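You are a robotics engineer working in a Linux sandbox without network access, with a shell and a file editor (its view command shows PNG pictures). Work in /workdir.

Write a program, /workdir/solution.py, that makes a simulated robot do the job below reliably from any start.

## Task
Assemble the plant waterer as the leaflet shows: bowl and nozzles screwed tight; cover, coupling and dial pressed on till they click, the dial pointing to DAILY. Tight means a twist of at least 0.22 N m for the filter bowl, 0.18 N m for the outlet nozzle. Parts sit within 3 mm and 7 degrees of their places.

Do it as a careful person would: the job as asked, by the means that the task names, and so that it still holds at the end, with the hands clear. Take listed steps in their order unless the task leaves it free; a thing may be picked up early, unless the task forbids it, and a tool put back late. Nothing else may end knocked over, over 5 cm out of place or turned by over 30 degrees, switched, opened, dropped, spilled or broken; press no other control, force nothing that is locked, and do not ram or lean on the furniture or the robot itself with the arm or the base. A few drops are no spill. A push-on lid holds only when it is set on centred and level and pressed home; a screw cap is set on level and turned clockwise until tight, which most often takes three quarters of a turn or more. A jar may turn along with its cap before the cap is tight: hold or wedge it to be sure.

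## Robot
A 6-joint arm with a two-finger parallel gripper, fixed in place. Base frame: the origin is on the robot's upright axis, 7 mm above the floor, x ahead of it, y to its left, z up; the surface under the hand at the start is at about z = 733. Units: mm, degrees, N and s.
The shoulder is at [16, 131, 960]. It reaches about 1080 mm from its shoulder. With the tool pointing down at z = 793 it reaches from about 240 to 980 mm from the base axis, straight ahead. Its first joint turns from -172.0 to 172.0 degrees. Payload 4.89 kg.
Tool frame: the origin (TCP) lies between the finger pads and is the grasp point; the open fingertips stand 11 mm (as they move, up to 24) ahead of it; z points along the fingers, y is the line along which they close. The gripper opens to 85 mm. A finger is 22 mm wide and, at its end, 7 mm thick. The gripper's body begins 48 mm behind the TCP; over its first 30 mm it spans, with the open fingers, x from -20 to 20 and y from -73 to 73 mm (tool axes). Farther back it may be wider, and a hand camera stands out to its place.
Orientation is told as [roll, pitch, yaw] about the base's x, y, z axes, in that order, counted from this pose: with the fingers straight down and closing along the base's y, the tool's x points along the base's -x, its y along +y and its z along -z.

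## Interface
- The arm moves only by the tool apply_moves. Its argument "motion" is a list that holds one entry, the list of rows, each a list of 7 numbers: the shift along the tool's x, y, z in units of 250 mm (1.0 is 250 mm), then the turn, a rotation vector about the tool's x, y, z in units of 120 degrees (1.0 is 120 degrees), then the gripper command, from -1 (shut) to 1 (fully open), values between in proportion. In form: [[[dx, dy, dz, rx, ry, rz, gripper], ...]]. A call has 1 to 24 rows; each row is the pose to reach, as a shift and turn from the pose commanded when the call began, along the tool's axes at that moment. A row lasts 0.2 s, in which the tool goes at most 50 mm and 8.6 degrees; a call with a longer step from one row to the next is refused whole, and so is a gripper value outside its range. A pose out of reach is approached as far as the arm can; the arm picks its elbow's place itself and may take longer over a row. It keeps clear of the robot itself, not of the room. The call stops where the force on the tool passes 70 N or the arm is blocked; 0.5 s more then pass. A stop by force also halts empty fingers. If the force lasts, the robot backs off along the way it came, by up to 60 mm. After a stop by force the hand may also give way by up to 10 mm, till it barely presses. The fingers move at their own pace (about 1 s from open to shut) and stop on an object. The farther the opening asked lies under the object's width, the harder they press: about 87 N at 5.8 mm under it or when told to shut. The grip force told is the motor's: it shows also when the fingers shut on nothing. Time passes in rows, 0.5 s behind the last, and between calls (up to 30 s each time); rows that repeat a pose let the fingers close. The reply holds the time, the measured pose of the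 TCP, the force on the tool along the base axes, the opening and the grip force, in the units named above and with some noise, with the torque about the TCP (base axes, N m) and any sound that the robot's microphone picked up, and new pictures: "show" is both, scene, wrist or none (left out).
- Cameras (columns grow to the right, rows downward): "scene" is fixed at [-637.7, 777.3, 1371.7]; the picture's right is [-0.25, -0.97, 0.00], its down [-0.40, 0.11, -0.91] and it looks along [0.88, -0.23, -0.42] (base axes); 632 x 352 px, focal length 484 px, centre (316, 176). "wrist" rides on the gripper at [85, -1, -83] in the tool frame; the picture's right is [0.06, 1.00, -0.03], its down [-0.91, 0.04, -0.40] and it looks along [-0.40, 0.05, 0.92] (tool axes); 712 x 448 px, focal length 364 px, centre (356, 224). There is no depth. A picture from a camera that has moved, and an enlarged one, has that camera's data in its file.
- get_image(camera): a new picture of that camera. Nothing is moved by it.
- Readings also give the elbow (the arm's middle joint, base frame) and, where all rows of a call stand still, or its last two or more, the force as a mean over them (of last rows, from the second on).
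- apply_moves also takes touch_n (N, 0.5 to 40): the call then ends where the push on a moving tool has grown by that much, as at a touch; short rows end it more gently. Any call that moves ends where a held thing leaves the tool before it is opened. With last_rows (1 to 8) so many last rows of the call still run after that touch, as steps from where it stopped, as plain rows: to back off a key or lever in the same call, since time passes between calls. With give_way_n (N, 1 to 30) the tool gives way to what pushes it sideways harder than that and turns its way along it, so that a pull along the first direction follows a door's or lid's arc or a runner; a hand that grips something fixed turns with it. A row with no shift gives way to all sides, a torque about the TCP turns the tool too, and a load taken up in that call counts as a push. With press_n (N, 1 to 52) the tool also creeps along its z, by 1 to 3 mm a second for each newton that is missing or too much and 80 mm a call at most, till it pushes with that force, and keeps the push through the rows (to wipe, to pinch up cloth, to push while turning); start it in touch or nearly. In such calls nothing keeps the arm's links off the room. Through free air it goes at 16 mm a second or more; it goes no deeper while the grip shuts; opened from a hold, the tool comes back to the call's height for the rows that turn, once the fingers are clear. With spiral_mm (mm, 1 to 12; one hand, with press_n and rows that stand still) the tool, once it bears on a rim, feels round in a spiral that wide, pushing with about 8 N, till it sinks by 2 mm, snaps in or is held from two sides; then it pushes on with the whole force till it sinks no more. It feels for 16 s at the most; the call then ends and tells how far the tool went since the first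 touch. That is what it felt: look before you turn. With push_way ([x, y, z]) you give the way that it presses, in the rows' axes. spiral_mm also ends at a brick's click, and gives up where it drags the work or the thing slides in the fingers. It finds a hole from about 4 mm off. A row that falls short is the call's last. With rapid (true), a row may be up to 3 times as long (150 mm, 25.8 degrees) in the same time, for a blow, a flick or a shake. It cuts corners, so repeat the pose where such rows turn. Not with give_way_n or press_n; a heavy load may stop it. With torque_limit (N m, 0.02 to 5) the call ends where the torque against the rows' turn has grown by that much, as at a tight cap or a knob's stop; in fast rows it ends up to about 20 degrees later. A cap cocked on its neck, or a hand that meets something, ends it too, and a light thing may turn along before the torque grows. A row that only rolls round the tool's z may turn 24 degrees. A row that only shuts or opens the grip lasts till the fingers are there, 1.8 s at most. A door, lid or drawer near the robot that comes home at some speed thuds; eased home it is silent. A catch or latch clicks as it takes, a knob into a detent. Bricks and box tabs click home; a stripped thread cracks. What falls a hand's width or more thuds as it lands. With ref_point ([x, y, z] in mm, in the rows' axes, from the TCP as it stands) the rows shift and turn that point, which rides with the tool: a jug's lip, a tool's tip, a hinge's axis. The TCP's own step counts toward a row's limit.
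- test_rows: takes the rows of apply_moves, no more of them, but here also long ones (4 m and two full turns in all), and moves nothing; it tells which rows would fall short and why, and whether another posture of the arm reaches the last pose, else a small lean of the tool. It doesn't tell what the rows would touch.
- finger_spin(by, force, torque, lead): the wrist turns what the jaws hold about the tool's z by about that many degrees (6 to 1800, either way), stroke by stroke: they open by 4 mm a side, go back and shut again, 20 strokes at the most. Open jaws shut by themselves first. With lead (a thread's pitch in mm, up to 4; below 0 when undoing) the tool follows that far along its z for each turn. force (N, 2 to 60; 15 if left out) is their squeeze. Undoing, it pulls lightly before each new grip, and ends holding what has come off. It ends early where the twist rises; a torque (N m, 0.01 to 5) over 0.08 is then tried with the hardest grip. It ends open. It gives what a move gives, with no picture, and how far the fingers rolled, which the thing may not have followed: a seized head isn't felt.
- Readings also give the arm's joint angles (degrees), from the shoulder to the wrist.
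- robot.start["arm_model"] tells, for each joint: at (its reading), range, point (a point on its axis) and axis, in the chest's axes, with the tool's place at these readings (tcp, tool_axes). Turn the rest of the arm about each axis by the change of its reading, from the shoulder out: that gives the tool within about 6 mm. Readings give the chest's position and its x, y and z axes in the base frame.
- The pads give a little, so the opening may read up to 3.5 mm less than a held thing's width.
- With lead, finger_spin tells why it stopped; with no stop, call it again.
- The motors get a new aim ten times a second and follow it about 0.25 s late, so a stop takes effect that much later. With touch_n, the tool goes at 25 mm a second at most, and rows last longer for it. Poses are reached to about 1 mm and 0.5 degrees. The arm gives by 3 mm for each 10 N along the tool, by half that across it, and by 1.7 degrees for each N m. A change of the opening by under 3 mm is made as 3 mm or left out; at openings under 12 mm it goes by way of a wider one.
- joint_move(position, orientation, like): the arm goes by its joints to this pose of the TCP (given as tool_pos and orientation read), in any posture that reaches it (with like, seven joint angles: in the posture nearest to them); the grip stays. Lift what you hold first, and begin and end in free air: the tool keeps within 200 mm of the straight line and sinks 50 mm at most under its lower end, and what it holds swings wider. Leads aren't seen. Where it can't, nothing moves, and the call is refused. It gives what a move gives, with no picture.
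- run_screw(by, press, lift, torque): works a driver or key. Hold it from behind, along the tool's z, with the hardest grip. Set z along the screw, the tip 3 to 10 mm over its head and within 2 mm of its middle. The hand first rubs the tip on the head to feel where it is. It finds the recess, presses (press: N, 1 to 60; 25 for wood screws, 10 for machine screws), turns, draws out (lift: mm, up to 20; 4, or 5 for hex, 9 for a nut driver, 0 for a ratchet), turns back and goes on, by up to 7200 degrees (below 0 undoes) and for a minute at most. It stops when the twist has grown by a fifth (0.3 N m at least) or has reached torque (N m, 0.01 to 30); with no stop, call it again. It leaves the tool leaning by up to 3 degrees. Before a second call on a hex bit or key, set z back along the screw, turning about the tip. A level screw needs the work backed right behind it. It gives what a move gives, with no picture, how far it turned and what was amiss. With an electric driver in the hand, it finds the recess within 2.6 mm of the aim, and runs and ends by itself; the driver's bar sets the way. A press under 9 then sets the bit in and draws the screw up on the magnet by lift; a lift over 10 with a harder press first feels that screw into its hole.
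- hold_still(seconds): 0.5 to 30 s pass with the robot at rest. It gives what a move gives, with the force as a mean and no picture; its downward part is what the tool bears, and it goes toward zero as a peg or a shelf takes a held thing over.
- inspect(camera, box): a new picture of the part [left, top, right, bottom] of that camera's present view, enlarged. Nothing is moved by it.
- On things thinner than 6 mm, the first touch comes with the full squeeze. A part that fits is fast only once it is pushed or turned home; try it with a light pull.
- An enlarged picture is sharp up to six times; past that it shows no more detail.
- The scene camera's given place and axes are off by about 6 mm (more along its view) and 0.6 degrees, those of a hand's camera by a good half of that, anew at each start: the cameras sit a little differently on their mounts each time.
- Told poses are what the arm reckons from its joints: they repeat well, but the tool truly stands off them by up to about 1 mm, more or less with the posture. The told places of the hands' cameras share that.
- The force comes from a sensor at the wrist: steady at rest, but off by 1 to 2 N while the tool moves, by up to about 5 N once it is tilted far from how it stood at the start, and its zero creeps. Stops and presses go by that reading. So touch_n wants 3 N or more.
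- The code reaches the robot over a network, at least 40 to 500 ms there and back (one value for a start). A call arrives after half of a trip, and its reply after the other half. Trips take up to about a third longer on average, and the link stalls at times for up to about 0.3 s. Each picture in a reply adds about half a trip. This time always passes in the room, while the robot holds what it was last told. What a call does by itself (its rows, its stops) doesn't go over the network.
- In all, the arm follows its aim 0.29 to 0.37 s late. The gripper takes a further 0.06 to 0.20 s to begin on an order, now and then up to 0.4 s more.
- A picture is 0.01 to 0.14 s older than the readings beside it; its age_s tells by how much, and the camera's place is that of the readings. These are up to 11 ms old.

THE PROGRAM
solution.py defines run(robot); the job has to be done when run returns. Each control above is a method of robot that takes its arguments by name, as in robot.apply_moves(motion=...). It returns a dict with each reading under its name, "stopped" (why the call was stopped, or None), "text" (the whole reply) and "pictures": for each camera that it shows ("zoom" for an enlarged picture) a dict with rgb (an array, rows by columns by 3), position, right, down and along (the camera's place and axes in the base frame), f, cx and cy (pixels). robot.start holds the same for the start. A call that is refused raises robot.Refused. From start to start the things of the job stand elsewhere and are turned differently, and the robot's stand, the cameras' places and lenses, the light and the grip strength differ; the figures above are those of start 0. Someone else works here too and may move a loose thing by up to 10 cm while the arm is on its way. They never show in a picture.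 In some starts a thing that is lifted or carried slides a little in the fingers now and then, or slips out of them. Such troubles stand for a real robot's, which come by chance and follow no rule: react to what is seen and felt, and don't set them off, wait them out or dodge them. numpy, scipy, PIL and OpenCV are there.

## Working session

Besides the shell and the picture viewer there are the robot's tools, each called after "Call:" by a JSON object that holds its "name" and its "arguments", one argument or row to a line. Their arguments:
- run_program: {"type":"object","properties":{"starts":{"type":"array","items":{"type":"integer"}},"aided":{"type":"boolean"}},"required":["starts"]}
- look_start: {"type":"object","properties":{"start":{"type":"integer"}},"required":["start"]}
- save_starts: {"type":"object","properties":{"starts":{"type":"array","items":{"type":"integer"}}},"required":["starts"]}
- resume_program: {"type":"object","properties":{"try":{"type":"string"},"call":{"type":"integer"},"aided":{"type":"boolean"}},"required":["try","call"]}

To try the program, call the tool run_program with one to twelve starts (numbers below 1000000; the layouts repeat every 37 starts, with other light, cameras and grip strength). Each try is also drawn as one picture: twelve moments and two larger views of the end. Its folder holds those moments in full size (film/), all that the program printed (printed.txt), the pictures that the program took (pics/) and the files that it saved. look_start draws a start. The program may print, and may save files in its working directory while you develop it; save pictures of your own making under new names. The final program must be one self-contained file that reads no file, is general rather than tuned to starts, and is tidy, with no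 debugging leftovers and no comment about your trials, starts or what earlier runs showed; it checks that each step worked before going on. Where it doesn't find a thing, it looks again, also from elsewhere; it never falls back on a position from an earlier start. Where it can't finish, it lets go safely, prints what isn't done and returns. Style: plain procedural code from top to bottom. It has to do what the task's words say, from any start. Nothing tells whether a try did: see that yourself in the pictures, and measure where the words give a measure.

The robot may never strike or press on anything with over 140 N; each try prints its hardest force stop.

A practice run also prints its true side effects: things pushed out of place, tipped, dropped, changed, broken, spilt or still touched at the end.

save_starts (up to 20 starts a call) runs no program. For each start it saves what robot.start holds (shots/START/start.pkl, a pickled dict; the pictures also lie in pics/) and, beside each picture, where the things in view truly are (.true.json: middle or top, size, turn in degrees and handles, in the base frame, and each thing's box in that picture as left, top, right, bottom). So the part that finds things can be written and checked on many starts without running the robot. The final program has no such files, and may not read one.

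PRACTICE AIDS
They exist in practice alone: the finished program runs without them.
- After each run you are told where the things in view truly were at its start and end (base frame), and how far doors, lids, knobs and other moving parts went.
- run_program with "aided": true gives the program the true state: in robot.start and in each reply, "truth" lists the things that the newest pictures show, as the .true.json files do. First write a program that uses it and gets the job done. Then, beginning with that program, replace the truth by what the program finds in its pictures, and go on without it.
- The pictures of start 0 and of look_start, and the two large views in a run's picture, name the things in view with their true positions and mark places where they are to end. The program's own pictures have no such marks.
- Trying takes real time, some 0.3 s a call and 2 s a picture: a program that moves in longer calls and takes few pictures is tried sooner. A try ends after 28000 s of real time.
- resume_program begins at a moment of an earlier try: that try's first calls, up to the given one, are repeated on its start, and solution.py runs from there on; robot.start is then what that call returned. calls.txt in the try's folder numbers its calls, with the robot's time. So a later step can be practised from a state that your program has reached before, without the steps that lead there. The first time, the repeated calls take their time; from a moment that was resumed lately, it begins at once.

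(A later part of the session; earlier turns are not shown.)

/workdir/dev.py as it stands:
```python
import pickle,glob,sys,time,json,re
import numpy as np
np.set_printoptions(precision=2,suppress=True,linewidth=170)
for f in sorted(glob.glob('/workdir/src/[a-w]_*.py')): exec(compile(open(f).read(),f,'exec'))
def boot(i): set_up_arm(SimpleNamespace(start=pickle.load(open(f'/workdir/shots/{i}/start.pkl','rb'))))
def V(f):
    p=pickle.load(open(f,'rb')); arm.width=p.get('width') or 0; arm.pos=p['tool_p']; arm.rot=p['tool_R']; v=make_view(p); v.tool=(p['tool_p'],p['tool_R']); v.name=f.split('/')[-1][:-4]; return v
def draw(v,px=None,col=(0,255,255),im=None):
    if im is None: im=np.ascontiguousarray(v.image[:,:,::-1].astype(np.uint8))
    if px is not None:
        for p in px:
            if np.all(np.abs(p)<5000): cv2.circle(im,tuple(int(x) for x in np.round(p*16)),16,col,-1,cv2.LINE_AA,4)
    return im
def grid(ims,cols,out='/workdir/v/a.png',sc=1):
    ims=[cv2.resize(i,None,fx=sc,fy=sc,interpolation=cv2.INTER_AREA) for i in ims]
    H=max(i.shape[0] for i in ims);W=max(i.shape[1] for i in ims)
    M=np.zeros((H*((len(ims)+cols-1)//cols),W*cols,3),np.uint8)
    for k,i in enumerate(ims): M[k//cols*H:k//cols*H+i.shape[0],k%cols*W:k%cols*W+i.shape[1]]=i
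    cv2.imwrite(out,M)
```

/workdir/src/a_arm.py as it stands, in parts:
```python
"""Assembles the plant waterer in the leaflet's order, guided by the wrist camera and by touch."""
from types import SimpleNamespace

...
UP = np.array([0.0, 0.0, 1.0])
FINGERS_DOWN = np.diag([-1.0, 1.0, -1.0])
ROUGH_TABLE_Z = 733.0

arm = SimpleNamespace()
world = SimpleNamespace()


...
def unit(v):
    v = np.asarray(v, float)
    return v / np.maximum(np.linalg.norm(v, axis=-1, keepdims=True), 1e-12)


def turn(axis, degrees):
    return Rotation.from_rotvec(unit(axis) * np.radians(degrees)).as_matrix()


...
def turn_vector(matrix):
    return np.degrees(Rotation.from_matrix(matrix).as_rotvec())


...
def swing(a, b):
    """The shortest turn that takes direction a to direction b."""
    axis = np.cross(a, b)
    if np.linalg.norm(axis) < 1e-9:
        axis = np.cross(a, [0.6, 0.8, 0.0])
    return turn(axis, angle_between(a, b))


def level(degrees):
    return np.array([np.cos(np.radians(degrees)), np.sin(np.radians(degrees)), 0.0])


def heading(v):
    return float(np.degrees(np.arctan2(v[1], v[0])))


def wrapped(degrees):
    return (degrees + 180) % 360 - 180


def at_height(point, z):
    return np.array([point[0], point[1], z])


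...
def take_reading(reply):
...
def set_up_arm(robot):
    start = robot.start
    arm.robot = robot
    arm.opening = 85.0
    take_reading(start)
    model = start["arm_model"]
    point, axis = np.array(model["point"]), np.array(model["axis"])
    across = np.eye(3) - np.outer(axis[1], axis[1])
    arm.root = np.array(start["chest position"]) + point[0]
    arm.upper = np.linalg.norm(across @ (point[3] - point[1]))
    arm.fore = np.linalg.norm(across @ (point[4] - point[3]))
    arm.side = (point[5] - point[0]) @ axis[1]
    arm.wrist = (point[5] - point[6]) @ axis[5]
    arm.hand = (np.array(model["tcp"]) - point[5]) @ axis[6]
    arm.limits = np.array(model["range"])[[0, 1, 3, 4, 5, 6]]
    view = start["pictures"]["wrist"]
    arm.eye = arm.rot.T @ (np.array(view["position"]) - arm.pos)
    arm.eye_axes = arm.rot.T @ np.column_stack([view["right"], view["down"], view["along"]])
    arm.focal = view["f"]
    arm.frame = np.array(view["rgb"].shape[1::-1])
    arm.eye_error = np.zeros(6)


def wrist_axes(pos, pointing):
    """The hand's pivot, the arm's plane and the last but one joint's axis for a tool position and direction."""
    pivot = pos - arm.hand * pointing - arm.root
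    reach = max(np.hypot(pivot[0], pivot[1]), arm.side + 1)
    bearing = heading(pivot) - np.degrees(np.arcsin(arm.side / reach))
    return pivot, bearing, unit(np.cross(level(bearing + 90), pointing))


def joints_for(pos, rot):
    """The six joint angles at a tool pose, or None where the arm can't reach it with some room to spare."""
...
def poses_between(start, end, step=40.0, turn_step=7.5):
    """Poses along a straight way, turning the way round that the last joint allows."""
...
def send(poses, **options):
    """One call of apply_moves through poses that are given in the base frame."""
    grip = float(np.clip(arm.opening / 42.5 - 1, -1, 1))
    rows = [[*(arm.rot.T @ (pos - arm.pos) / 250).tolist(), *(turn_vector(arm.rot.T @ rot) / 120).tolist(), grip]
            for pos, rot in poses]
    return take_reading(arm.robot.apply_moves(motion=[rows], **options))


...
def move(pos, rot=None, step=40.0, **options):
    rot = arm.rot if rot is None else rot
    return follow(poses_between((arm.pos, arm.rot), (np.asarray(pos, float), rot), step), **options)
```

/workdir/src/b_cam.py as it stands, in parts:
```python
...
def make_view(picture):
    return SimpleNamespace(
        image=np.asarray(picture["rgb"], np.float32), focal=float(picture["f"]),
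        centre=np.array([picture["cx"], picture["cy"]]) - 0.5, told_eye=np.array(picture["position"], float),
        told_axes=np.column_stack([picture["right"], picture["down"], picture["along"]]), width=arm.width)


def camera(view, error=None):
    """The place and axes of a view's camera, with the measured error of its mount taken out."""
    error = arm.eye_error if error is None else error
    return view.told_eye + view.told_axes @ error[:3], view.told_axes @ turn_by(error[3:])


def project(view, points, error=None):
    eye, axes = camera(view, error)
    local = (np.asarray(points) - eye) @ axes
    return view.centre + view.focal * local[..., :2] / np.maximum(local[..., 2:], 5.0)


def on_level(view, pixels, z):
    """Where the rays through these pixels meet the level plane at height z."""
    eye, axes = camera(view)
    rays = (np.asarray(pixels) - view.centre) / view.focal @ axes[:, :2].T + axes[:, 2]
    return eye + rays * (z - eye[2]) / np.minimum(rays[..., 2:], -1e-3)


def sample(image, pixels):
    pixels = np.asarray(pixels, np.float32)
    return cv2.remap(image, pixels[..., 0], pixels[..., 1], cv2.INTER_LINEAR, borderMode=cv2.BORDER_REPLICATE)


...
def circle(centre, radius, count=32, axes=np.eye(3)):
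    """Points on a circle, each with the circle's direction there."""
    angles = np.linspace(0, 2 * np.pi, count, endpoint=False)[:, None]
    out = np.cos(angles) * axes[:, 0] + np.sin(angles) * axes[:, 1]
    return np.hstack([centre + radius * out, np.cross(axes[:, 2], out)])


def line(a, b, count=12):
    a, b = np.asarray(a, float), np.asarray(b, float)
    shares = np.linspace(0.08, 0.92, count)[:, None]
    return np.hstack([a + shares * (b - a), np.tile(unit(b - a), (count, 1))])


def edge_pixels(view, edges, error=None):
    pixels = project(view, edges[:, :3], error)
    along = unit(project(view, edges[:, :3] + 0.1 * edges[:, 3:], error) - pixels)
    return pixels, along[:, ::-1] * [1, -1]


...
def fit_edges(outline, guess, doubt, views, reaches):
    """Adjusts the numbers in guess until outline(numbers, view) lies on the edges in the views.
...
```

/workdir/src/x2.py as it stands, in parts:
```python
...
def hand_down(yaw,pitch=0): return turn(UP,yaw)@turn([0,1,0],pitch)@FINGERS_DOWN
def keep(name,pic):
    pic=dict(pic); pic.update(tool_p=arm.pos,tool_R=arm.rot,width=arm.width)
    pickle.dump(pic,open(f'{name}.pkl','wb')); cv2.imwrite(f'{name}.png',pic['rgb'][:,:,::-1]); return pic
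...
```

View /workdir/v/a.png

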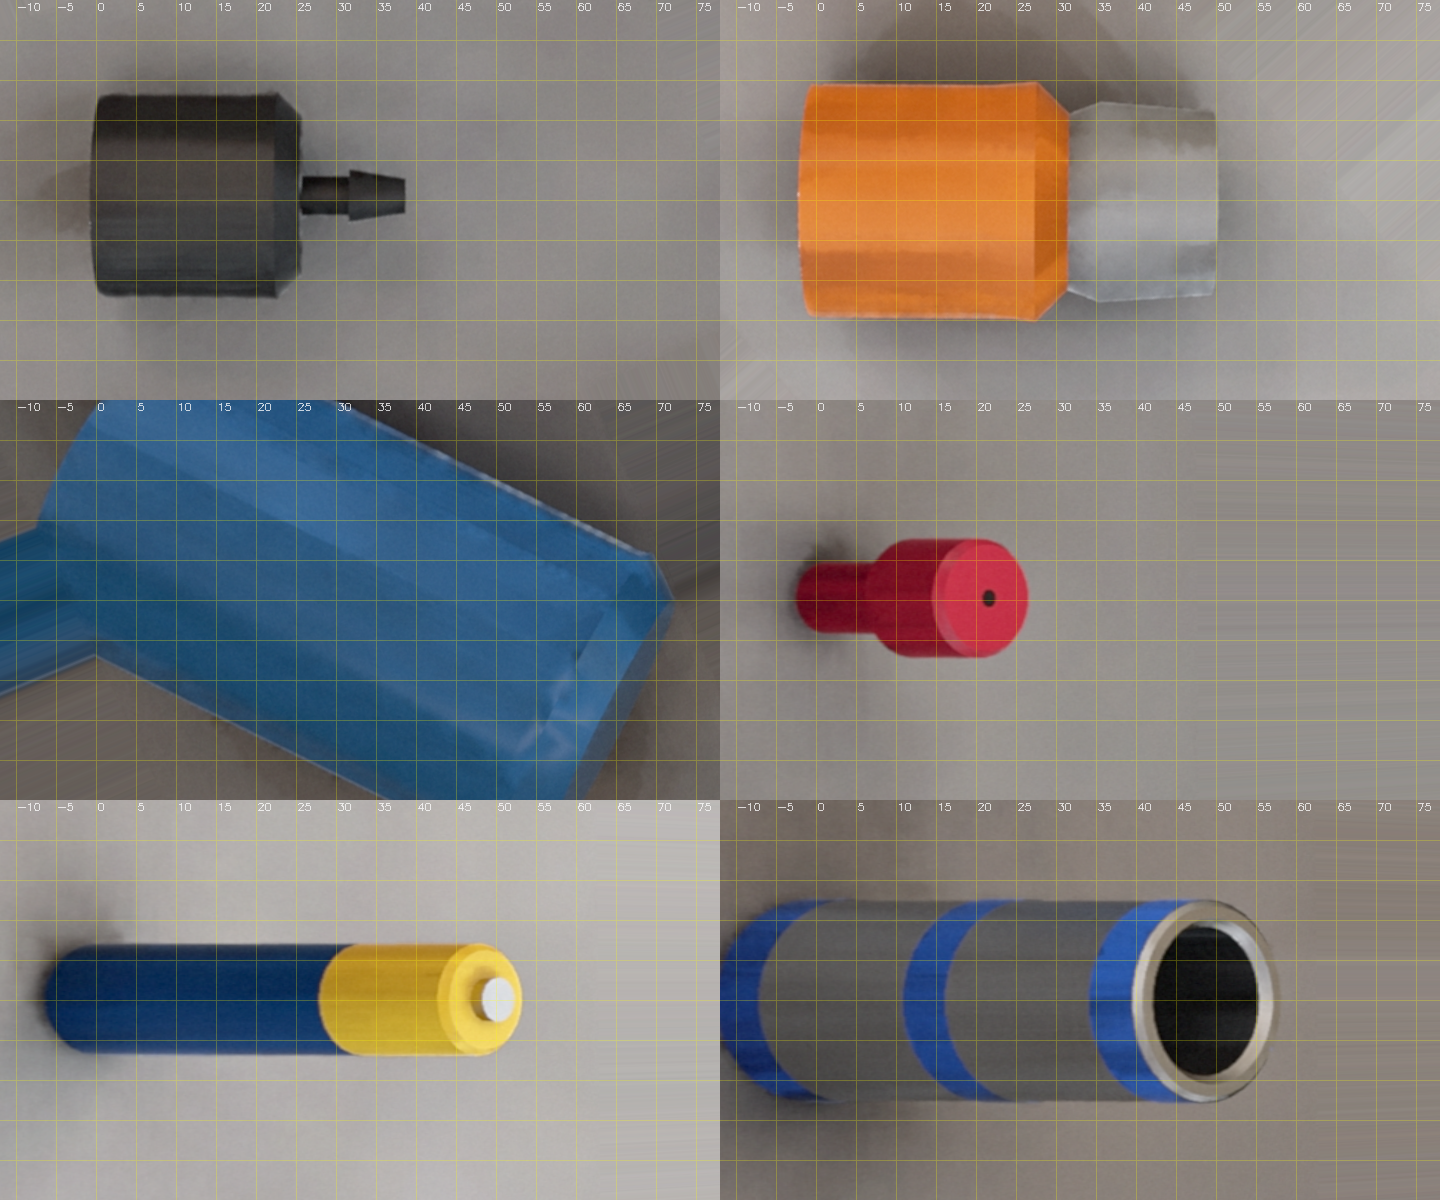

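```bash
cd /workdir; sed -n '1,/^def green/p' src/x2.py | head -n -1 > src/x3.py; cat >> src/x3.py <<'E'
def run(robot):
    set_up_arm(robot); world.log=[]
    sc=robot.start['pictures']['scene']; P=np.array([330,520,1120.]); a=heading(P-sc['position'])
    k=0
    for dy,w in [(90,30),(180,30),(180,85),(180,10),(0,50)]:
        arm.opening=w; move(P,hand_down(a+dy+(0 if dy!=180 else 0))); send([(arm.pos,arm.rot)]*6)
        for nm,c,h in [('h',P+UP*65,75),('w',P+UP*190,170)][:2 if k<1 else 1]:
            d=c-sc['position']; u=316+sc['f']*(d@sc['right'])/(d@sc['along']); v=176+sc['f']*(d@sc['down'])/(d@sc['along'])
            if k==0 and nm=='h': print(u,v)
        break
    P=np.array([420,420,880.]); a=heading(P-sc['position'])
    for k,(dy,w) in enumerate([(90,30),(180,30),(180,85),(180,10),(0,50)]):
        arm.opening=w; move(P,hand_down(a+dy)); send([(arm.pos,arm.rot)]*6)
        c=P+UP*75; d=c-sc['position']; u=316+sc['f']*(d@sc['right'])/(d@sc['along']); v=176+sc['f']*(d@sc['down'])/(d@sc['along']); h=70
        keep(f'hand{k}',robot.inspect(camera='scene',box=[int(x) for x in (u-h*1.4,max(0,v-h),u+h*1.4,v+h)])['pictures']['zoom'])
    move([520,380,900],hand_down(40)@turn([1,0,0],-75))
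    keep('armside',robot.get_image(camera='scene')['pictures']['scene'])
    for w in [0,14,25,41,60]:
        arm.opening=w; move([350,350,775],hand_down(45)); send([(arm.pos,arm.rot)]*5)
        r=move([350,350,752],step=1.1,touch_n=4)
        print(w,arm.width,arm.pos[2],arm.force,r['stopped'])
        if w==0: print(r['text'])
        take_reading(robot.hold_still(seconds=0.5)); print('   ',arm.pos[2],arm.force)
        for j in range(4 if w==0 else 0):
            send([(arm.pos+UP*.7,arm.rot)]*3); print('     ',arm.pos[2],arm.force[2])
    move([350,350,875])
E
cat src/a_arm.py src/x3.py > solution.py
```

```text
(no output)
```

Call:
{"name": "run_program", "arguments": {
  "starts": [3],
  "aided": true
}}

```text
start 3: the program ran to its end; ended at 83 s after 45 calls; force stops 0; side effects: none; picture: runs/006_start3/film.png
truly, at the start (base frame, mm): filter seal middle [384.0, 751.0, 759.0], turned 139.0 degrees; filter screen middle [528.0, 273.0, 762.0], turned -164.0 degrees; timer battery middle [329.0, 509.0, 762.0], turned -130.0 degrees; timer battery middle [306.0, 817.0, 768.0], turned 100.0 degrees; blue dripper middle [543.0, 880.0, 748.0], turned 136.0 degrees; red dripper middle [513.0, 790.0, 748.0], turned -24.0 degrees; yellow dripper middle [494.0, 401.0, 748.0], turned 14.0 degrees; white dripper middle [528.0, 666.0, 748.0], turned -119.0 degrees; filter bowl middle [673.0, 175.0, 758.0], turned -85.0 degrees; battery cover middle [624.0, 609.0, 756.0], turned -120.0 degrees; timer dial middle [893.0, 161.0, 747.0], turned -38.0 degrees; hose coupling middle [217.0, 649.0, 752.0], turned -106.0 degrees; outlet nozzle middle [684.0, 577.0, 751.0], turned -106.0 degrees; outlet nozzle middle [630.0, 849.0, 751.0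], turned 45.0 degrees; outlet nozzle middle [729.0, 477.0, 751.0], turned -40.0 degrees; outlet nozzle middle [840.0, 195.0, 751.0], turned 111.0 degrees
truly, at the end (base frame, mm): filter seal middle [384.0, 751.0, 759.0], turned 139.0 degrees; filter screen middle [528.0, 273.0, 762.0], turned -164.0 degrees; timer battery middle [329.0, 509.0, 762.0], turned -130.0 degrees; timer battery middle [306.0, 817.0, 768.0], turned 100.0 degrees; blue dripper middle [543.0, 880.0, 748.0], turned 136.0 degrees; red dripper middle [513.0, 790.0, 748.0], turned -24.0 degrees; yellow dripper middle [494.0, 401.0, 748.0], turned 14.0 degrees; white dripper middle [528.0, 666.0, 748.0], turned -119.0 degrees; filter bowl middle [673.0, 175.0, 758.0], turned -85.0 degrees; battery cover middle [624.0, 609.0, 756.0], turned -120.0 degrees; timer dial middle [893.0, 161.0, 747.0], turned -38.0 degrees; hose coupling middle [217.0, 649.0, 752.0], turned -106.0 degrees; outlet nozzle middle [684.0, 577.0, 751.0], turned -106.0 degrees; outlet nozzle middle [630.0, 849.0, 751.0], turned 45.0 degrees; outlet nozzle middle [729.0, 477.0, 751.0], turned -40.0 degrees; outlet nozzle middle [840.0, 195.0, 751.0], turned 111.0 degrees
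366.91532562158864 -33.72900737787285
0 0.0 762.0 [-0.6 -0.3  1.2] stopped in row 15: the force on the tool changed by as much as was asked; the commanded pose now lies on the row's line, as far along as the tool got
t: 43.7
tool_pos: [350.1, 349.5, 762.0]
orientation: [-0.3, -0.1, 45.4]
contact_force: [-0.6, -0.3, 1.2]
torque: [0.02, -0.06, 0.01]
gripper_width: 0.0
grip_force: 49.4
joint angles: [33.3, 21.9, 0.0, 131.6, 153.6, 90.2, -12.1]
elbow: [189.2, 93.0, 1354.2]
joints allow a turn about the tool's z of: [180.0, -160.0]
chest position: [-0.1, -0.0, 960.1]
chest axes: [[1.0, 0.0, 0.0], [0.0, 1.0, 0.0], [0.0, 0.0, 1.0]]
stopped in row 15: the force on the tool changed by as much as was asked; the commanded pose now lies on the row's line, as far along as the tool got
    762.0 [-0.7 -0.2  0.4]
      762.7 0.7
      762.7 0.7
      763.7 0.4
      764.8 -0.5
14 14.0 762.0 [ 0.  -0.2  0.6] stopped in row 15: the force on the tool changed by as much as was asked; the commanded pose now lies on the row's line, as far along as the tool got
    762.0 [-0.2 -0.2  0.1]
25 24.8 761.8 [0.  0.3 0.3] stopped in row 15: the force on the tool changed by as much as was asked; the commanded pose now lies on the row's line, as far along as the tool got
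    761.8 [-0.4  0.1  0.5]
41 40.8 760.1 [-0.3  0.6  0.3] stopped in row 16: the force on the tool changed by as much as was asked; the commanded pose now lies on the row's line, as far along as the tool got
    760.1 [-0.2  0.3  0. ]
60 60.0 756.8 [-0.6 -0.6  0.7] stopped in row 19: the force on the tool changed by as much as was asked; the commanded pose now lies on the row's line, as far along as the tool got
    756.9 [-0.3  0.   0.5]
```

```bash
cd /workdir; cat > t6.py <<'E'
exec(open('dev.py').read())
boot(3)
def card(k,ax):
    v=V(f'runs/006_start3/hand{k}.pkl'); p,R=v.tool; m=3
    rr,zz=np.meshgrid(np.arange(-130,130,1/m),np.arange(-190,40,1/m))
    im=sample(v.image,project(v,p+zz[...,None]*R[:,2]+rr[...,None]*R[:,ax]))
    im=np.ascontiguousarray((255*(im/255)**.5).astype(np.uint8)[:,:,::-1]); o=im.copy()
    for z in range(-180,40,20): cv2.line(o,(0,(z+190)*m),(780,(z+190)*m),(0,255,255),1); cv2.putText(im,str(z),(1,(z+190)*m),0,.4,(255,255,255))
    for r in range(-120,130,20): cv2.line(o,((r+130)*m,0),((r+130)*m,690),(0,255,255),1); cv2.putText(im,str(r),((r+130)*m,10),0,.4,(255,255,255))
    cv2.circle(im,(int((arm.eye[ax]+130)*m),int((arm.eye[2]+190)*m)),3,(0,0,255),-1)
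    return cv2.addWeighted(im,.8,o,.2,0)
grid([card(0,0),card(1,1),card(2,1),cv2.imread('runs/006_start3/armside.png')],2)
E
python3 t6.py
```

```text
(no output)
```

View /workdir/v/a.png

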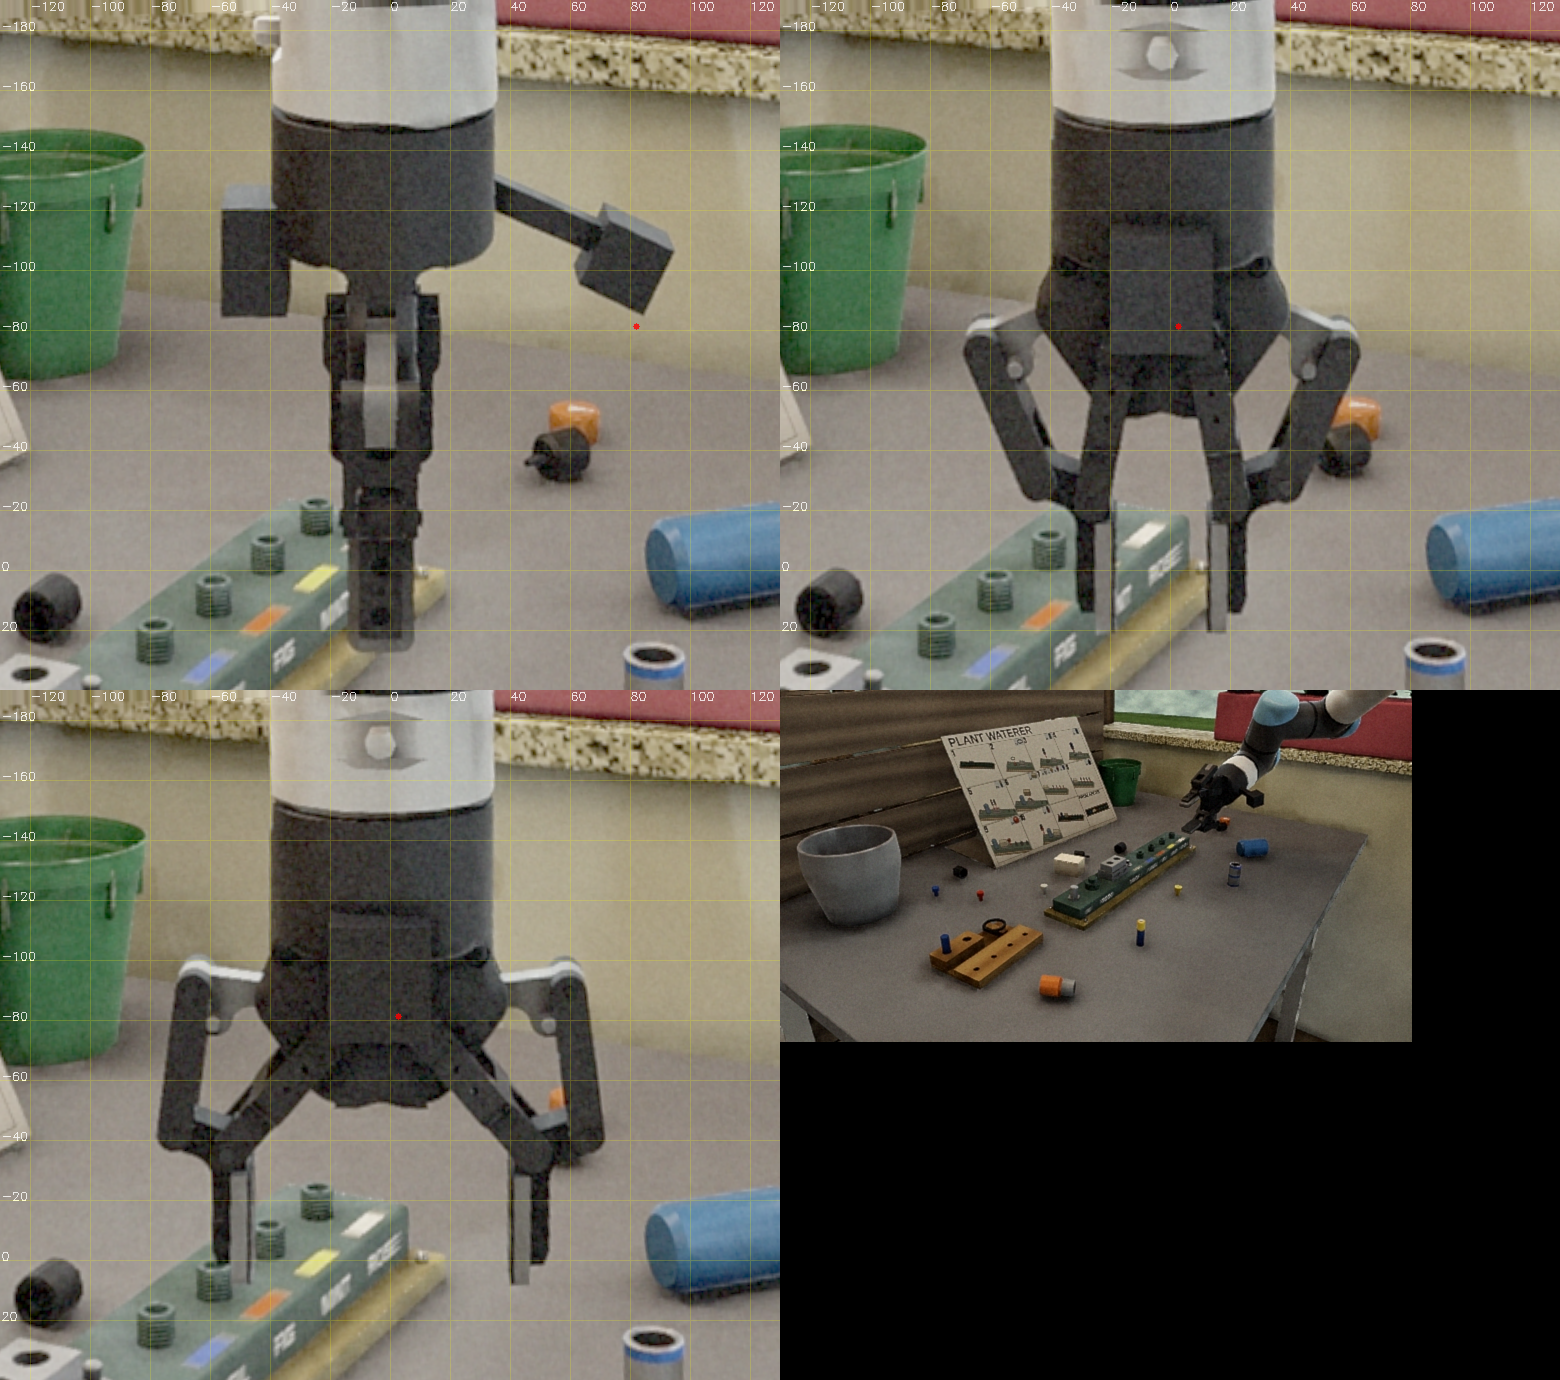

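```bash
cd /workdir
cat > t7.py <<'E'
exec(open('dev.py').read())
cal=pickle.load(open('cal.pkl','rb'))
tip=lambda w: np.sqrt(57.15**2-(w/2-4.9)**2)-32.3
def outline(n,v):
    w=v.width; t=tip(w); E=[]
    for sg in (-1,1):
        a,b=sg*(w/2+n[3]),sg*(w/2+n[4]); z0,z1=t-n[5],t-n[6]
        E+=[line([11,a,z0],[11,a,z1]),line([11,b,z0],[11,b,z1]),line([11,a,z1],[11,b,z1],6),line([11,a,z0],[11,b,z0],6)]
    E=np.vstack(E); p,R=v.tool
    E=np.hstack([p+(E[:,:3]+n[:3])@R.T,E[:,3:]@R.T]); px,nm=edge_pixels(v,E)
    return px,nm,np.ones(len(px),bool),v.focal/115
ims=[]
for i in range(12):
    boot(i); arm.eye_error=cal[i][5:]
    vs=[V(f'runs/005_start{i}/fing{w}.pkl') for w in (41,25,14,0,85)]
    n,q=fit_edges(outline,[0,0,0,1.1,7,2,37.5],[1,1,1,.5,.5,1,.001],vs,[2,1,.6,.5]); print(i,n,round(q,2))
    if i==0: grid([draw(v,outline(n,v)[0]) for v in vs[1:3]],2)
E
python3 t7.py
```

```text
0 [ 0.12  0.32 -0.53  1.59  6.8   3.06 37.5 ] 0.85
1 [-0.57  0.25  0.46  1.61  6.65  2.99 37.5 ] 0.84
2 [ 0.04  0.05 -0.02  1.6   6.74  3.14 37.5 ] 0.89
3 [ 0.21 -0.04 -0.41  1.67  6.69  3.23 37.5 ] 0.84
4 [-0.08 -0.05  0.06  1.58  6.73  3.31 37.5 ] 0.87
5 [ 0.53 -0.17 -0.22  1.42  6.58  3.14 37.5 ] 0.84
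6 [ 0.26 -0.17 -0.19  1.56  6.58  3.52 37.5 ] 0.84
7 [ 0.02 -0.2   0.15  1.52  6.7   3.47 37.5 ] 0.82
8 [-0.07  0.15 -1.14  1.66  6.76  3.29 37.5 ] 0.87
9 [-0.01  0.35 -0.26  1.49  6.61  3.04 37.5 ] 0.82
10 [ 0.23 -0.06 -0.45  1.5   6.61  3.22 37.5 ] 0.83
11 [-0.09  0.4   0.01  1.62  6.68  2.3  37.5 ] 0.79
```

```bash
cd /workdir; cat > src/c_space.py <<'E'


# ---------------------------------------------------------------- keeping clear

def block(origin, axes, xs, ys, zs, scale=1.0, colour=None):
    """A box that spans these ranges in a frame."""
    spans = np.array([xs, ys, zs], float) * scale
    return SimpleNamespace(centre=origin + axes @ spans.mean(axis=1), axes=axes, is_round=False, colour=colour,
                           half=np.abs(spans[:, 1] - spans[:, 0]) / 2)


def post(origin, axes, x, radius, zs, scale=1.0, colour=None):
    """A cylinder along a frame's z."""
    solid = block(origin, axes, (x - radius, x + radius), (-radius, radius), zs, scale, colour)
    solid.is_round = True
    return solid


def corners(solid, grow=0.0):
    signs = np.array([[x, y, z] for x in (-1, 1) for y in (-1, 1) for z in (-1, 1)], float)
    if solid.is_round:
        signs = np.vstack([circle(UP * z, 1.0, 12)[:, :3] for z in (-1, 1)])
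    return solid.centre + (signs * (solid.half + grow)) @ solid.axes.T


def distance_to(solid, points):
    local = np.abs((points - solid.centre) @ solid.axes)
    if solid.is_round:
        local[..., :2] = np.hypot(local[..., :1], local[..., 1:2]) * [1, 0]
    beyond = local - solid.half
    return np.linalg.norm(np.maximum(beyond, 0), axis=-1) + np.minimum(beyond.max(axis=-1), 0)


def gap_between(balls, solids, enough=30.0):
    """The smallest gap between balls (x, y, z, radius) and solids, up to enough."""
    if not solids or not len(balls):
        return enough
    middle = balls[:, :3].mean(axis=0)
    spread = np.max(np.linalg.norm(balls[:, :3] - middle, axis=1) + balls[:, 3])
    bounds = (np.linalg.norm([solid.centre - middle for solid in solids], axis=1) - spread
              - np.linalg.norm([solid.half for solid in solids], axis=1))
    for index in np.argsort(bounds):
        if bounds[index] >= enough or enough < 0:
            break
        enough = min(enough, np.min(distance_to(solids[index], balls[:, :3]) - balls[:, 3]))
    return enough


def crossed(solids, starts, end, grow=0.0):
    """Which of the straight lines from starts to end pass through one of the solids, taken as boxes."""
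    hit = np.zeros(len(starts), bool)
    for solid in solids:
        a = (starts - solid.centre) @ solid.axes
        way = (end - solid.centre) @ solid.axes - a + 1e-9
        low, high = (-solid.half - grow - a) / way, (solid.half + grow - a) / way
        hit |= np.maximum(np.minimum(low, high).max(axis=1), 0) < np.minimum(np.maximum(low, high).min(axis=1), 1)
    return hit


def tip_length(width):
    """How far the fingertips stand ahead of the TCP at this opening."""
    return float(np.sqrt(57.15 ** 2 - (width / 2 - 4.9) ** 2) - 32.3)


def ball_grid(xs, ys, zs, radius=0.0):
    return np.array([[x, y, z, radius] for x in xs for y in ys for z in zs], float)


@cache
def hand_shape(width):
    """The fingers and the rest of the hand as balls in the tool frame."""
    out, tip = width / 2, tip_length(width)
    finger = np.vstack([
        ball_grid(np.linspace(-11, 11, 7), (out, out + 7), tip - np.array([0, 4, 8, 14, 22, 30, 38])),
        ball_grid((-7.5, 0, 7.5), (out + 13.3,), tip - np.array([6.5, 12, 18, 26, 34, 41]))])
    links = [ball_grid((-7, 7), (out + 7, out + 16), (tip - 47,), 8)]
    for share in np.linspace(0, 1, 5):
        y, z = (1 - share) * np.array([out + 24, tip - 52]) + share * np.array([56 + width / 12, -68 - width / 4])
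        links.append(ball_grid((-12, 0, 12), (y,), (z,), 9))
    links = np.vstack(links + [ball_grid((0,), (0, 20), (-70, -88), 23)])
    lens = arm.eye + arm.eye_axes @ (arm.eye_error[:3] + [0, 0, -14])
    mirror = [1, -1, 1, 1]
    return (np.vstack([finger, finger * mirror]),
            np.vstack([links, links * mirror, ball_grid((0,), (0,), (-118, -145, -175, -205), 42), [[*lens, 26]]]))


def placed(balls, pos, rot):
    return np.column_stack([pos + balls[:, :3] @ rot.T, balls[:, 3]])


def arm_balls(pos, rot, joints):
    """The wrist and the forearm as balls."""
    pivot, bearing, axis = wrist_axes(pos, rot[:, 2])
    knuckle = pivot + arm.wrist * axis
    end = knuckle - arm.side * level(bearing + 90)
    elbow = arm.upper * turn(level(bearing + 90), joints[1]) @ UP
    spots = [pivot, pivot - 25 * rot[:, 2], (pivot + knuckle) / 2, knuckle + 20 * axis, (knuckle + end) / 2]
    spots += [end + share * (elbow - end) for share in np.linspace(0, 1, 7)]
    return np.column_stack([arm.root + spots, np.full(len(spots), 52.0)])


def finger_blocks(pos, rot, width):
    out, tip = width / 2, tip_length(width)
    return [block(pos, rot, (-x, x), (side * out, side * (out + y)), (tip - back, tip - front))
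            for side in (-1, 1) for x, y, back, front in ((11, 7, 38, 0), (7.5, 13.3, 45, 6), (15, 14, 50, 36),
                                                          (20, 34, 110, 43), (20, 60, 110, 68))]


def obstacles(but=None):
    """Everything on the table that the hand has to keep off, as solids."""
    things = [thing for thing in world.loose + world.fitted if thing is not but]
    return world.body + world.scenery + [solid for thing in things for solid in solids_of(thing)]


def room_at(pos, rot, width, solids, load=None):
    """The gap that the fingers, with their load, and the rest of the robot have at a tool pose."""
    joints = joints_for(pos, rot)
    if joints is None:
        return -1.0, -1.0
    fingers, hand = hand_shape(round(width))
    rest = placed(hand, pos, rot), arm_balls(pos, rot, joints)
    rest_gap = min(30.0, *(np.min(balls[:, 2] - balls[:, 3]) - world.table for balls in rest))
    for balls in rest:
        rest_gap = gap_between(balls, solids, rest_gap)
    if rest_gap < 0:
        return -1.0, -1.0
    fingers = placed(fingers if load is None else np.vstack([fingers, load]), pos, rot)
    return gap_between(fingers, solids), rest_gap


def within_reach(pos, rot):
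    """The position, drawn toward the robot as far as the arm needs."""
    for share in np.linspace(0, 0.3, 16):
        nearer = pos + share * (at_height(arm.root, pos[2]) - pos)
        if joints_for(nearer, rot) is not None:
            return nearer
    return pos


def way_is_free(stops, width):
    solids, load = obstacles(), load_balls()
    ends = [(pos, room_at(pos, rot, width, solids, load)) for pos, rot in (stops[0], stops[-1])]
    for start, end in zip(stops, stops[1:]):
        for pos, rot in poses_between(start, end, 14.0):
            wanted = np.min([np.maximum(gaps, 0) - 1.5 + 0.05 * np.linalg.norm(pos - at) for at, gaps in ends], axis=0)
            if joints_for(pos, rot) is None or np.any(room_at(pos, rot, width, solids, load) < np.minimum(wanted, 9)):
                return False
    return True


def plan_way(pos, rot):
    """The stops of the lowest free way to a pose: up, across and down."""
    start, end = (arm.pos, arm.rot), (pos, rot)
    lowest = max(arm.pos[2], pos[2])
    for by_the_middle in (False, True):
        for z in lowest + np.array([0, 20, 45, 75, 110, 160, 220]):
            high = [(within_reach(at_height(p, z), r), r) for p, r in (start, end)]
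            if by_the_middle:
                middle = at_height(arm.root, z) + 560 * level(heading(arm.pos + pos - 2 * arm.root))
                high = [high[0], (middle, arm.rot), (middle, hand_down(heading(middle))), (middle, rot), high[1]]
            if way_is_free([start, *high, end], arm.width):
                return [*high, end]
    return None


def travel(pos, rot):
    stops = plan_way(pos, rot)
    if stops is None:
        raise Setback("no free way to the next pose")
    for stop in stops:
        if np.linalg.norm(stop[0] - arm.pos) > 2.5 or np.linalg.norm(turn_vector(arm.rot.T @ stop[1])) > 1.5:
            reply = move(*stop, step=25.0 if arm.load or stop[0][2] < world.table + 130 else 40.0)
            if reply["stopped"]:
                raise Setback("the arm was stopped on its way: " + reply["stopped"])


def hand_down(yaw):
    return turn(UP, yaw) @ FINGERS_DOWN


def set_opening(width):
    arm.opening = float(np.clip(width, 0, 85))
    return send([(arm.pos, arm.rot)] * 3)


# ---------------------------------------------------------------- looking

def viewpoint(point, ray, distance, yaw=None):
    """The tool pose from which the camera sees a point along a ray, clear of the fingers."""
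    rot = hand_down(heading(point - arm.root) if yaw is None else yaw)
    rot = swing(rot @ unit([-0.33, 0, 1]), ray) @ rot
    return point - distance * unit(ray) - rot @ arm.eye, rot


def slanted(yaw, slant):
    """The direction that leaves straight down by slant degrees toward a heading."""
    return np.sin(np.radians(slant)) * level(yaw) - np.cos(np.radians(slant)) * UP


def take_view(point=None, span=None):
    """A picture of the wrist camera: all of it, or enlarged so that its height spans so many mm round a point."""
    if point is None:
        return make_view(arm.robot.get_image(camera="wrist")["pictures"]["wrist"])
    local = arm.eye_axes.T @ (arm.rot.T @ (point - arm.pos) - arm.eye) - arm.eye_error[:3]
    size = span * arm.focal * np.linalg.norm(local) / local[2] ** 2
    half = np.clip(size / arm.frame[1], 1 / 6, 0.95) * arm.frame / 2
    middle = np.clip(arm.frame / 2 + arm.focal * local[:2] / local[2], half, arm.frame - half)
    box = [int(round(x)) for x in (*(middle - half), *(middle + half))]
    return make_view(arm.robot.inspect(camera="wrist", box=box)["pictures"]["zoom"])
E
cat > src/d_body.py <<'E'


# ---------------------------------------------------------------- the waterer's body and the camera's mount

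def rectangle(xs, ys, z, count):
    points = [(xs[0], ys[0], z), (xs[1], ys[0], z), (xs[1], ys[1], z), (xs[0], ys[1], z)]
    return np.vstack([line(points[k], points[k - 1], count) for k in range(4)])


@cache
def body_edges(rough):
    """The holes and stud tops of the body; for a rough fit also its outline, battery box and colour marks."""
    rounds = [(x, 52.2, 5.5) for x in OUTLETS] + [(x, 70, 7.5) for x in BATTERY_HOLES]
    rounds += [(DIAL_X, 40, 9.05), (DIAL_X, 50.2, 3), (FILTER_X, 61.2, 7.5), (INLET_X, 65.2, 6)]
    edges = [circle(np.array([x, 0, z]), radius, 24) for x, z, radius in rounds]
    if rough:
        edges += [rectangle((-27.5, 27.5), (-15, 15), 70, 8), rectangle(BODY_X, (-35, 35), 37, 24)]
        edges += [rectangle((x - 14.5, x + 14.5), (-30, -21), 38, 4) for x in OUTLETS]
    return np.vstack(edges)


def pad_edges(width):
    """The edges of the light strips on the finger pads that face the camera."""
    near, far = tip_length(width) - 8, tip_length(width) - 37.7
    edges = []
    for side in (-1, 1):
        inner, outer = side * (width / 2 + 1.57), side * (width / 2 + 6.68)
        edges += [line((11, y, near), (11, y, far), 40) for y in (inner, outer)]
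        edges += [line((11, inner, far), (11, outer, far), 30)]
    return np.vstack(edges)


def moved_edges(edges, origin, axes, scale=1.0):
    return np.hstack([origin + scale * edges[:, :3] @ axes.T, edges[:, 3:] @ axes.T])


def body_outline(numbers, view, rough=False):
    """numbers: the body's origin, heading and scale, then the error of the camera's mount."""
    if hasattr(view, "pads"):
        edges, distance = view.pads, 115
    else:
        edges = moved_edges(body_edges(rough), numbers[:3], turn(UP, numbers[3]), numbers[4])
        distance = (numbers[2] + 55 - view.told_eye[2]) / view.told_axes[2, 2]
    pixels, normals = edge_pixels(view, edges, numbers[5:])
    return pixels, normals, np.ones(len(pixels), bool), view.focal / distance


def rough_body_outline(numbers, view):
    return body_outline(numbers, view, rough=True)


def green_bar(view):
    """The middle, heading and length of the longest green bar in a view."""
    image = cv2.GaussianBlur(view.image, (0, 0), 1) + 8
    rows, columns = np.indices(image.shape[:2])
    spots = on_level(view, np.stack([columns, rows], axis=-1), ROUGH_TABLE_Z + 38)
    away = np.linalg.norm(spots[..., :2] - arm.pos[:2], axis=-1)
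    red, green, blue = np.moveaxis(np.log(image / np.median(image[away < max(250, away.min() + 50)], axis=0)), 2, 0)
    mask = (green - (red + blue) / 2 > 0.08) & (green - red > 0.1) & (green > -1.1) & (away < 650)
    count, labels, stats, _ = cv2.connectedComponentsWithStats(mask.astype(np.uint8))
    best = (None, 0.0, 0.0)
    for label in np.flatnonzero(stats[1:, 4] > 300) + 1:
        middle, (a, b), angle = cv2.minAreaRect(spots[labels == label][:, :2].astype(np.float32))
        if max(a, b) > max(best[2], 1.8 * min(a, b)) and 45 < min(a, b) < 125:
            best = (at_height(middle, ROUGH_TABLE_Z + 38), angle + 90 * (a < b), max(a, b))
    return best


def look_from_above(point, ray):
    """A view from as high as the arm gets, for use while the table's things are not known."""
    for distance in (430, 400, 370, 340):
        pos, rot = viewpoint(point, ray, distance)
        if joints_for(pos, rot) is not None:
            break
    move(within_reach(pos, rot), rot)
    return take_view()


def find_body():
    """The body's origin, heading and scale, roughly, and the view that shows it."""
    under = at_height(arm.pos, ROUGH_TABLE_Z + 38)
    hints = sorted((green_bar(make_view(p)) for p in arm.robot.start["pictures"].values()), key=lambda bar: -bar[2])
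    places = [bar[0] for bar in hints if bar[2]] + [under] + [turn(UP, a) @ under for a in (-25, 25, -50, 50)]
    for place in places:
        for _ in range(3):
            view = look_from_above(place, slanted(heading(place), 12))
            place, yaw, length = green_bar(view)
            if place is None:
                break
            if not 380 < length < 520:
                continue
            fits = []
            for way in (yaw, yaw + 180):
                scale = length / (BODY_X[1] - BODY_X[0])
                origin = place - scale * (np.mean(BODY_X) * level(way) + 37 * UP)
                fits.append(fit_edges(rough_body_outline, [*origin, way, scale, *[0] * 6],
                                      [8, 8, 10, 2, 0.03, *[0.003] * 6], [view], (8, 6, 4, 2)))
            numbers, share = max(fits, key=lambda fit: fit[1])
            if share > 0.65:
                return numbers, view
    raise Setback("the waterer's body is not to be seen")


def measure_body():
    """Measures the body and the error of the camera's mount together, from all round."""
    numbers, first = find_body()
    doubt = np.array([8, 8, 10, 2, 0.03, 3, 3, 5, 0.3, 0.3, 0.3])
    along, middle = numbers[3], numbers[:3] + 40 * UP + 65 * level(numbers[3])
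    facing = min((along + 90, along - 90), key=lambda yaw: abs(wrapped(yaw - heading(middle))))
    wide = [first, look_from_above(middle, slanted(facing + 50, 25))]
    numbers, _ = fit_edges(rough_body_outline, numbers, doubt * ([1] * 5 + [0.01] * 6), wide, (6, 4, 2))
    pads = []
    for opening in (14, 41):
        set_opening(opening)
        pads.append(take_view(arm.pos + 5 * arm.rot[:, 2], 45 + opening / 2))
        pads[-1].pads = moved_edges(pad_edges(arm.width), arm.pos, arm.rot)
    set_opening(85)
    close, upright = [], []
    for x, yaw, lean in ((15, 0, 15), (15, 0, 0), (15, 0, -25), (15, 55, 0), (15, 120, 0), (15, 75, -25),
                         (15, -55, 0), (15, -120, 0), (15, -75, -25), (-95, -70, 0), (-95, 70, 0),
                         (188, 40, 0), (188, -40, 0)):
        point = numbers[:3] + numbers[4] * (x * level(numbers[3]) + 52 * UP)
        pos, rot = viewpoint(point, slanted(facing + yaw, 18.3 - lean), 215, facing + yaw)
        if joints_for(pos, rot) is None:
            continue
        move(pos, rot)
        close.append(take_view(point, 115))
        upright += close[-1:] * (lean == 0)
        numbers, _ = fit_edges(rough_body_outline, numbers, doubt, wide + close, (6, 3, 1.5))
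    numbers, _ = fit_edges(body_outline, numbers, doubt, close + pads, (1.2, 0.8, 0.5))
    numbers, share = fit_edges(body_outline, numbers, doubt * ([1] * 5 + [0.001] * 6), upright, (0.6, 0.5))
    if share < 0.6:
        raise Setback("the waterer's body could not be measured")
    arm.eye_error = numbers[5:]
    hand_shape.cache_clear()
    place_body(numbers[:3], numbers[3], numbers[4])


def place_body(origin, yaw, scale):
    axes = turn(UP, yaw)
    world.origin, world.axes, world.scale, world.table = origin, axes, scale, origin[2]
    world.body = [
        block(origin, axes, (-170, 310), (-50, 50), (0, 12), scale, "wood"),
        block(origin, axes, BODY_X, (-35, 35), (12, 38), scale, "green"),
        block(origin, axes, (-31, 31), (-19, 19), (38, 56), scale),
        block(origin, axes, (-27.5, 27.5), (-15.5, 15.5), (56, 70), scale),
        post(origin, axes, INLET_X, 12, (38, 43), scale), post(origin, axes, INLET_X, 7.5, (43, 65), scale),
        post(origin, axes, FILTER_X, 15.5, (38, 50), scale), post(origin, axes, FILTER_X, 9, (50, 61), scale),
        post(origin, axes, DIAL_X, 9, (38, 40), scale), post(origin, axes, DIAL_X, 4, (40, 50), scale),
        *(post(origin, axes, x, 8.5, (38, 52), scale) for x in OUTLETS)]


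def on_body(x, y, z):
    return world.origin + world.scale * world.axes @ [x, y, z]
E
python3 - <<'E'
s=open('/workdir/src/a_arm.py').read()
s=s.replace('from types import','from functools import cache\nfrom types import')
s=s.replace('''arm = SimpleNamespace()
world = SimpleNamespace()
''','''# The body's frame lies on the table under the battery box: x toward the outlets, y away from DAILY.
# All sizes are nominal ones in mm; the scale that is measured on the body holds for the parts too.
BODY_X = (-160, 300)
INLET_X, FILTER_X, DIAL_X = -135, -75, 58
BATTERY_HOLES = (-13, 13)
OUTLETS = (110, 162, 214, 266)

arm = SimpleNamespace()
world = SimpleNamespace()


class Setback(Exception):
    """A step has not worked."""
''')
s=s.replace("    arm.opening = 85.0\n","    arm.opening = 85.0\n    arm.load = None\n")
open('/workdir/src/a_arm.py','w').write(s)
s=open('/workdir/src/b_cam.py').read()
s=s.replace('''picture["along"]]), width=arm.width)''','''picture["along"]]),
        fingers=finger_blocks(arm.pos, arm.rot, arm.width))''')
open('/workdir/src/b_cam.py','w').write(s)
E
cat > src/x_log.py <<'E'

import pickle, time
_tv=take_view
_n=[0]
def take_view(point=None,span=None):
    v=_tv(point,span); _n[0]+=1; v.name=f'v{_n[0]:03}'
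    d=dict(rgb=v.image.astype(np.uint8),f=v.focal,cx=v.centre[0]+.5,cy=v.centre[1]+.5,position=v.told_eye,right=v.told_axes[:,0],down=v.told_axes[:,1],along=v.told_axes[:,2],tool_p=arm.pos,tool_R=arm.rot,width=arm.width,
       world=dict(vars(world)),load=arm.load,eye_error=arm.eye_error,point=point,span=span)
    pickle.dump(d,open(v.name+'.pkl','wb')); return v
E
cat > src/x4.py <<'E'
def run(robot):
    set_up_arm(robot); t=time.process_time()
    measure_body(); print(world.origin.round(2),round(heading(world.axes[:,0]),3),round(world.scale,4),arm.eye_error.round(2),_n[0],round(time.process_time()-t))
    move(arm.pos+UP*100)
    facing=heading(world.axes[:,1])
    for x,y in [(370,-150),(70,-150),(-230,-150),(-230,150),(70,150),(370,150)]:
        P=on_body(x,y,0); ok=False
        for sl in (18,25,32,40):
            pos,rot=viewpoint(P,slanted(heading(P-arm.root) if sl>18 else facing,sl),410,facing)
            if joints_for(pos,rot) is not None: ok=True; break
        if ok: move(pos,rot); take_view()
        print(sl,end=' ')
E
cat src/[a-w]_*.py src/x_log.py src/x4.py > solution.py
```

```text
(no output)
```

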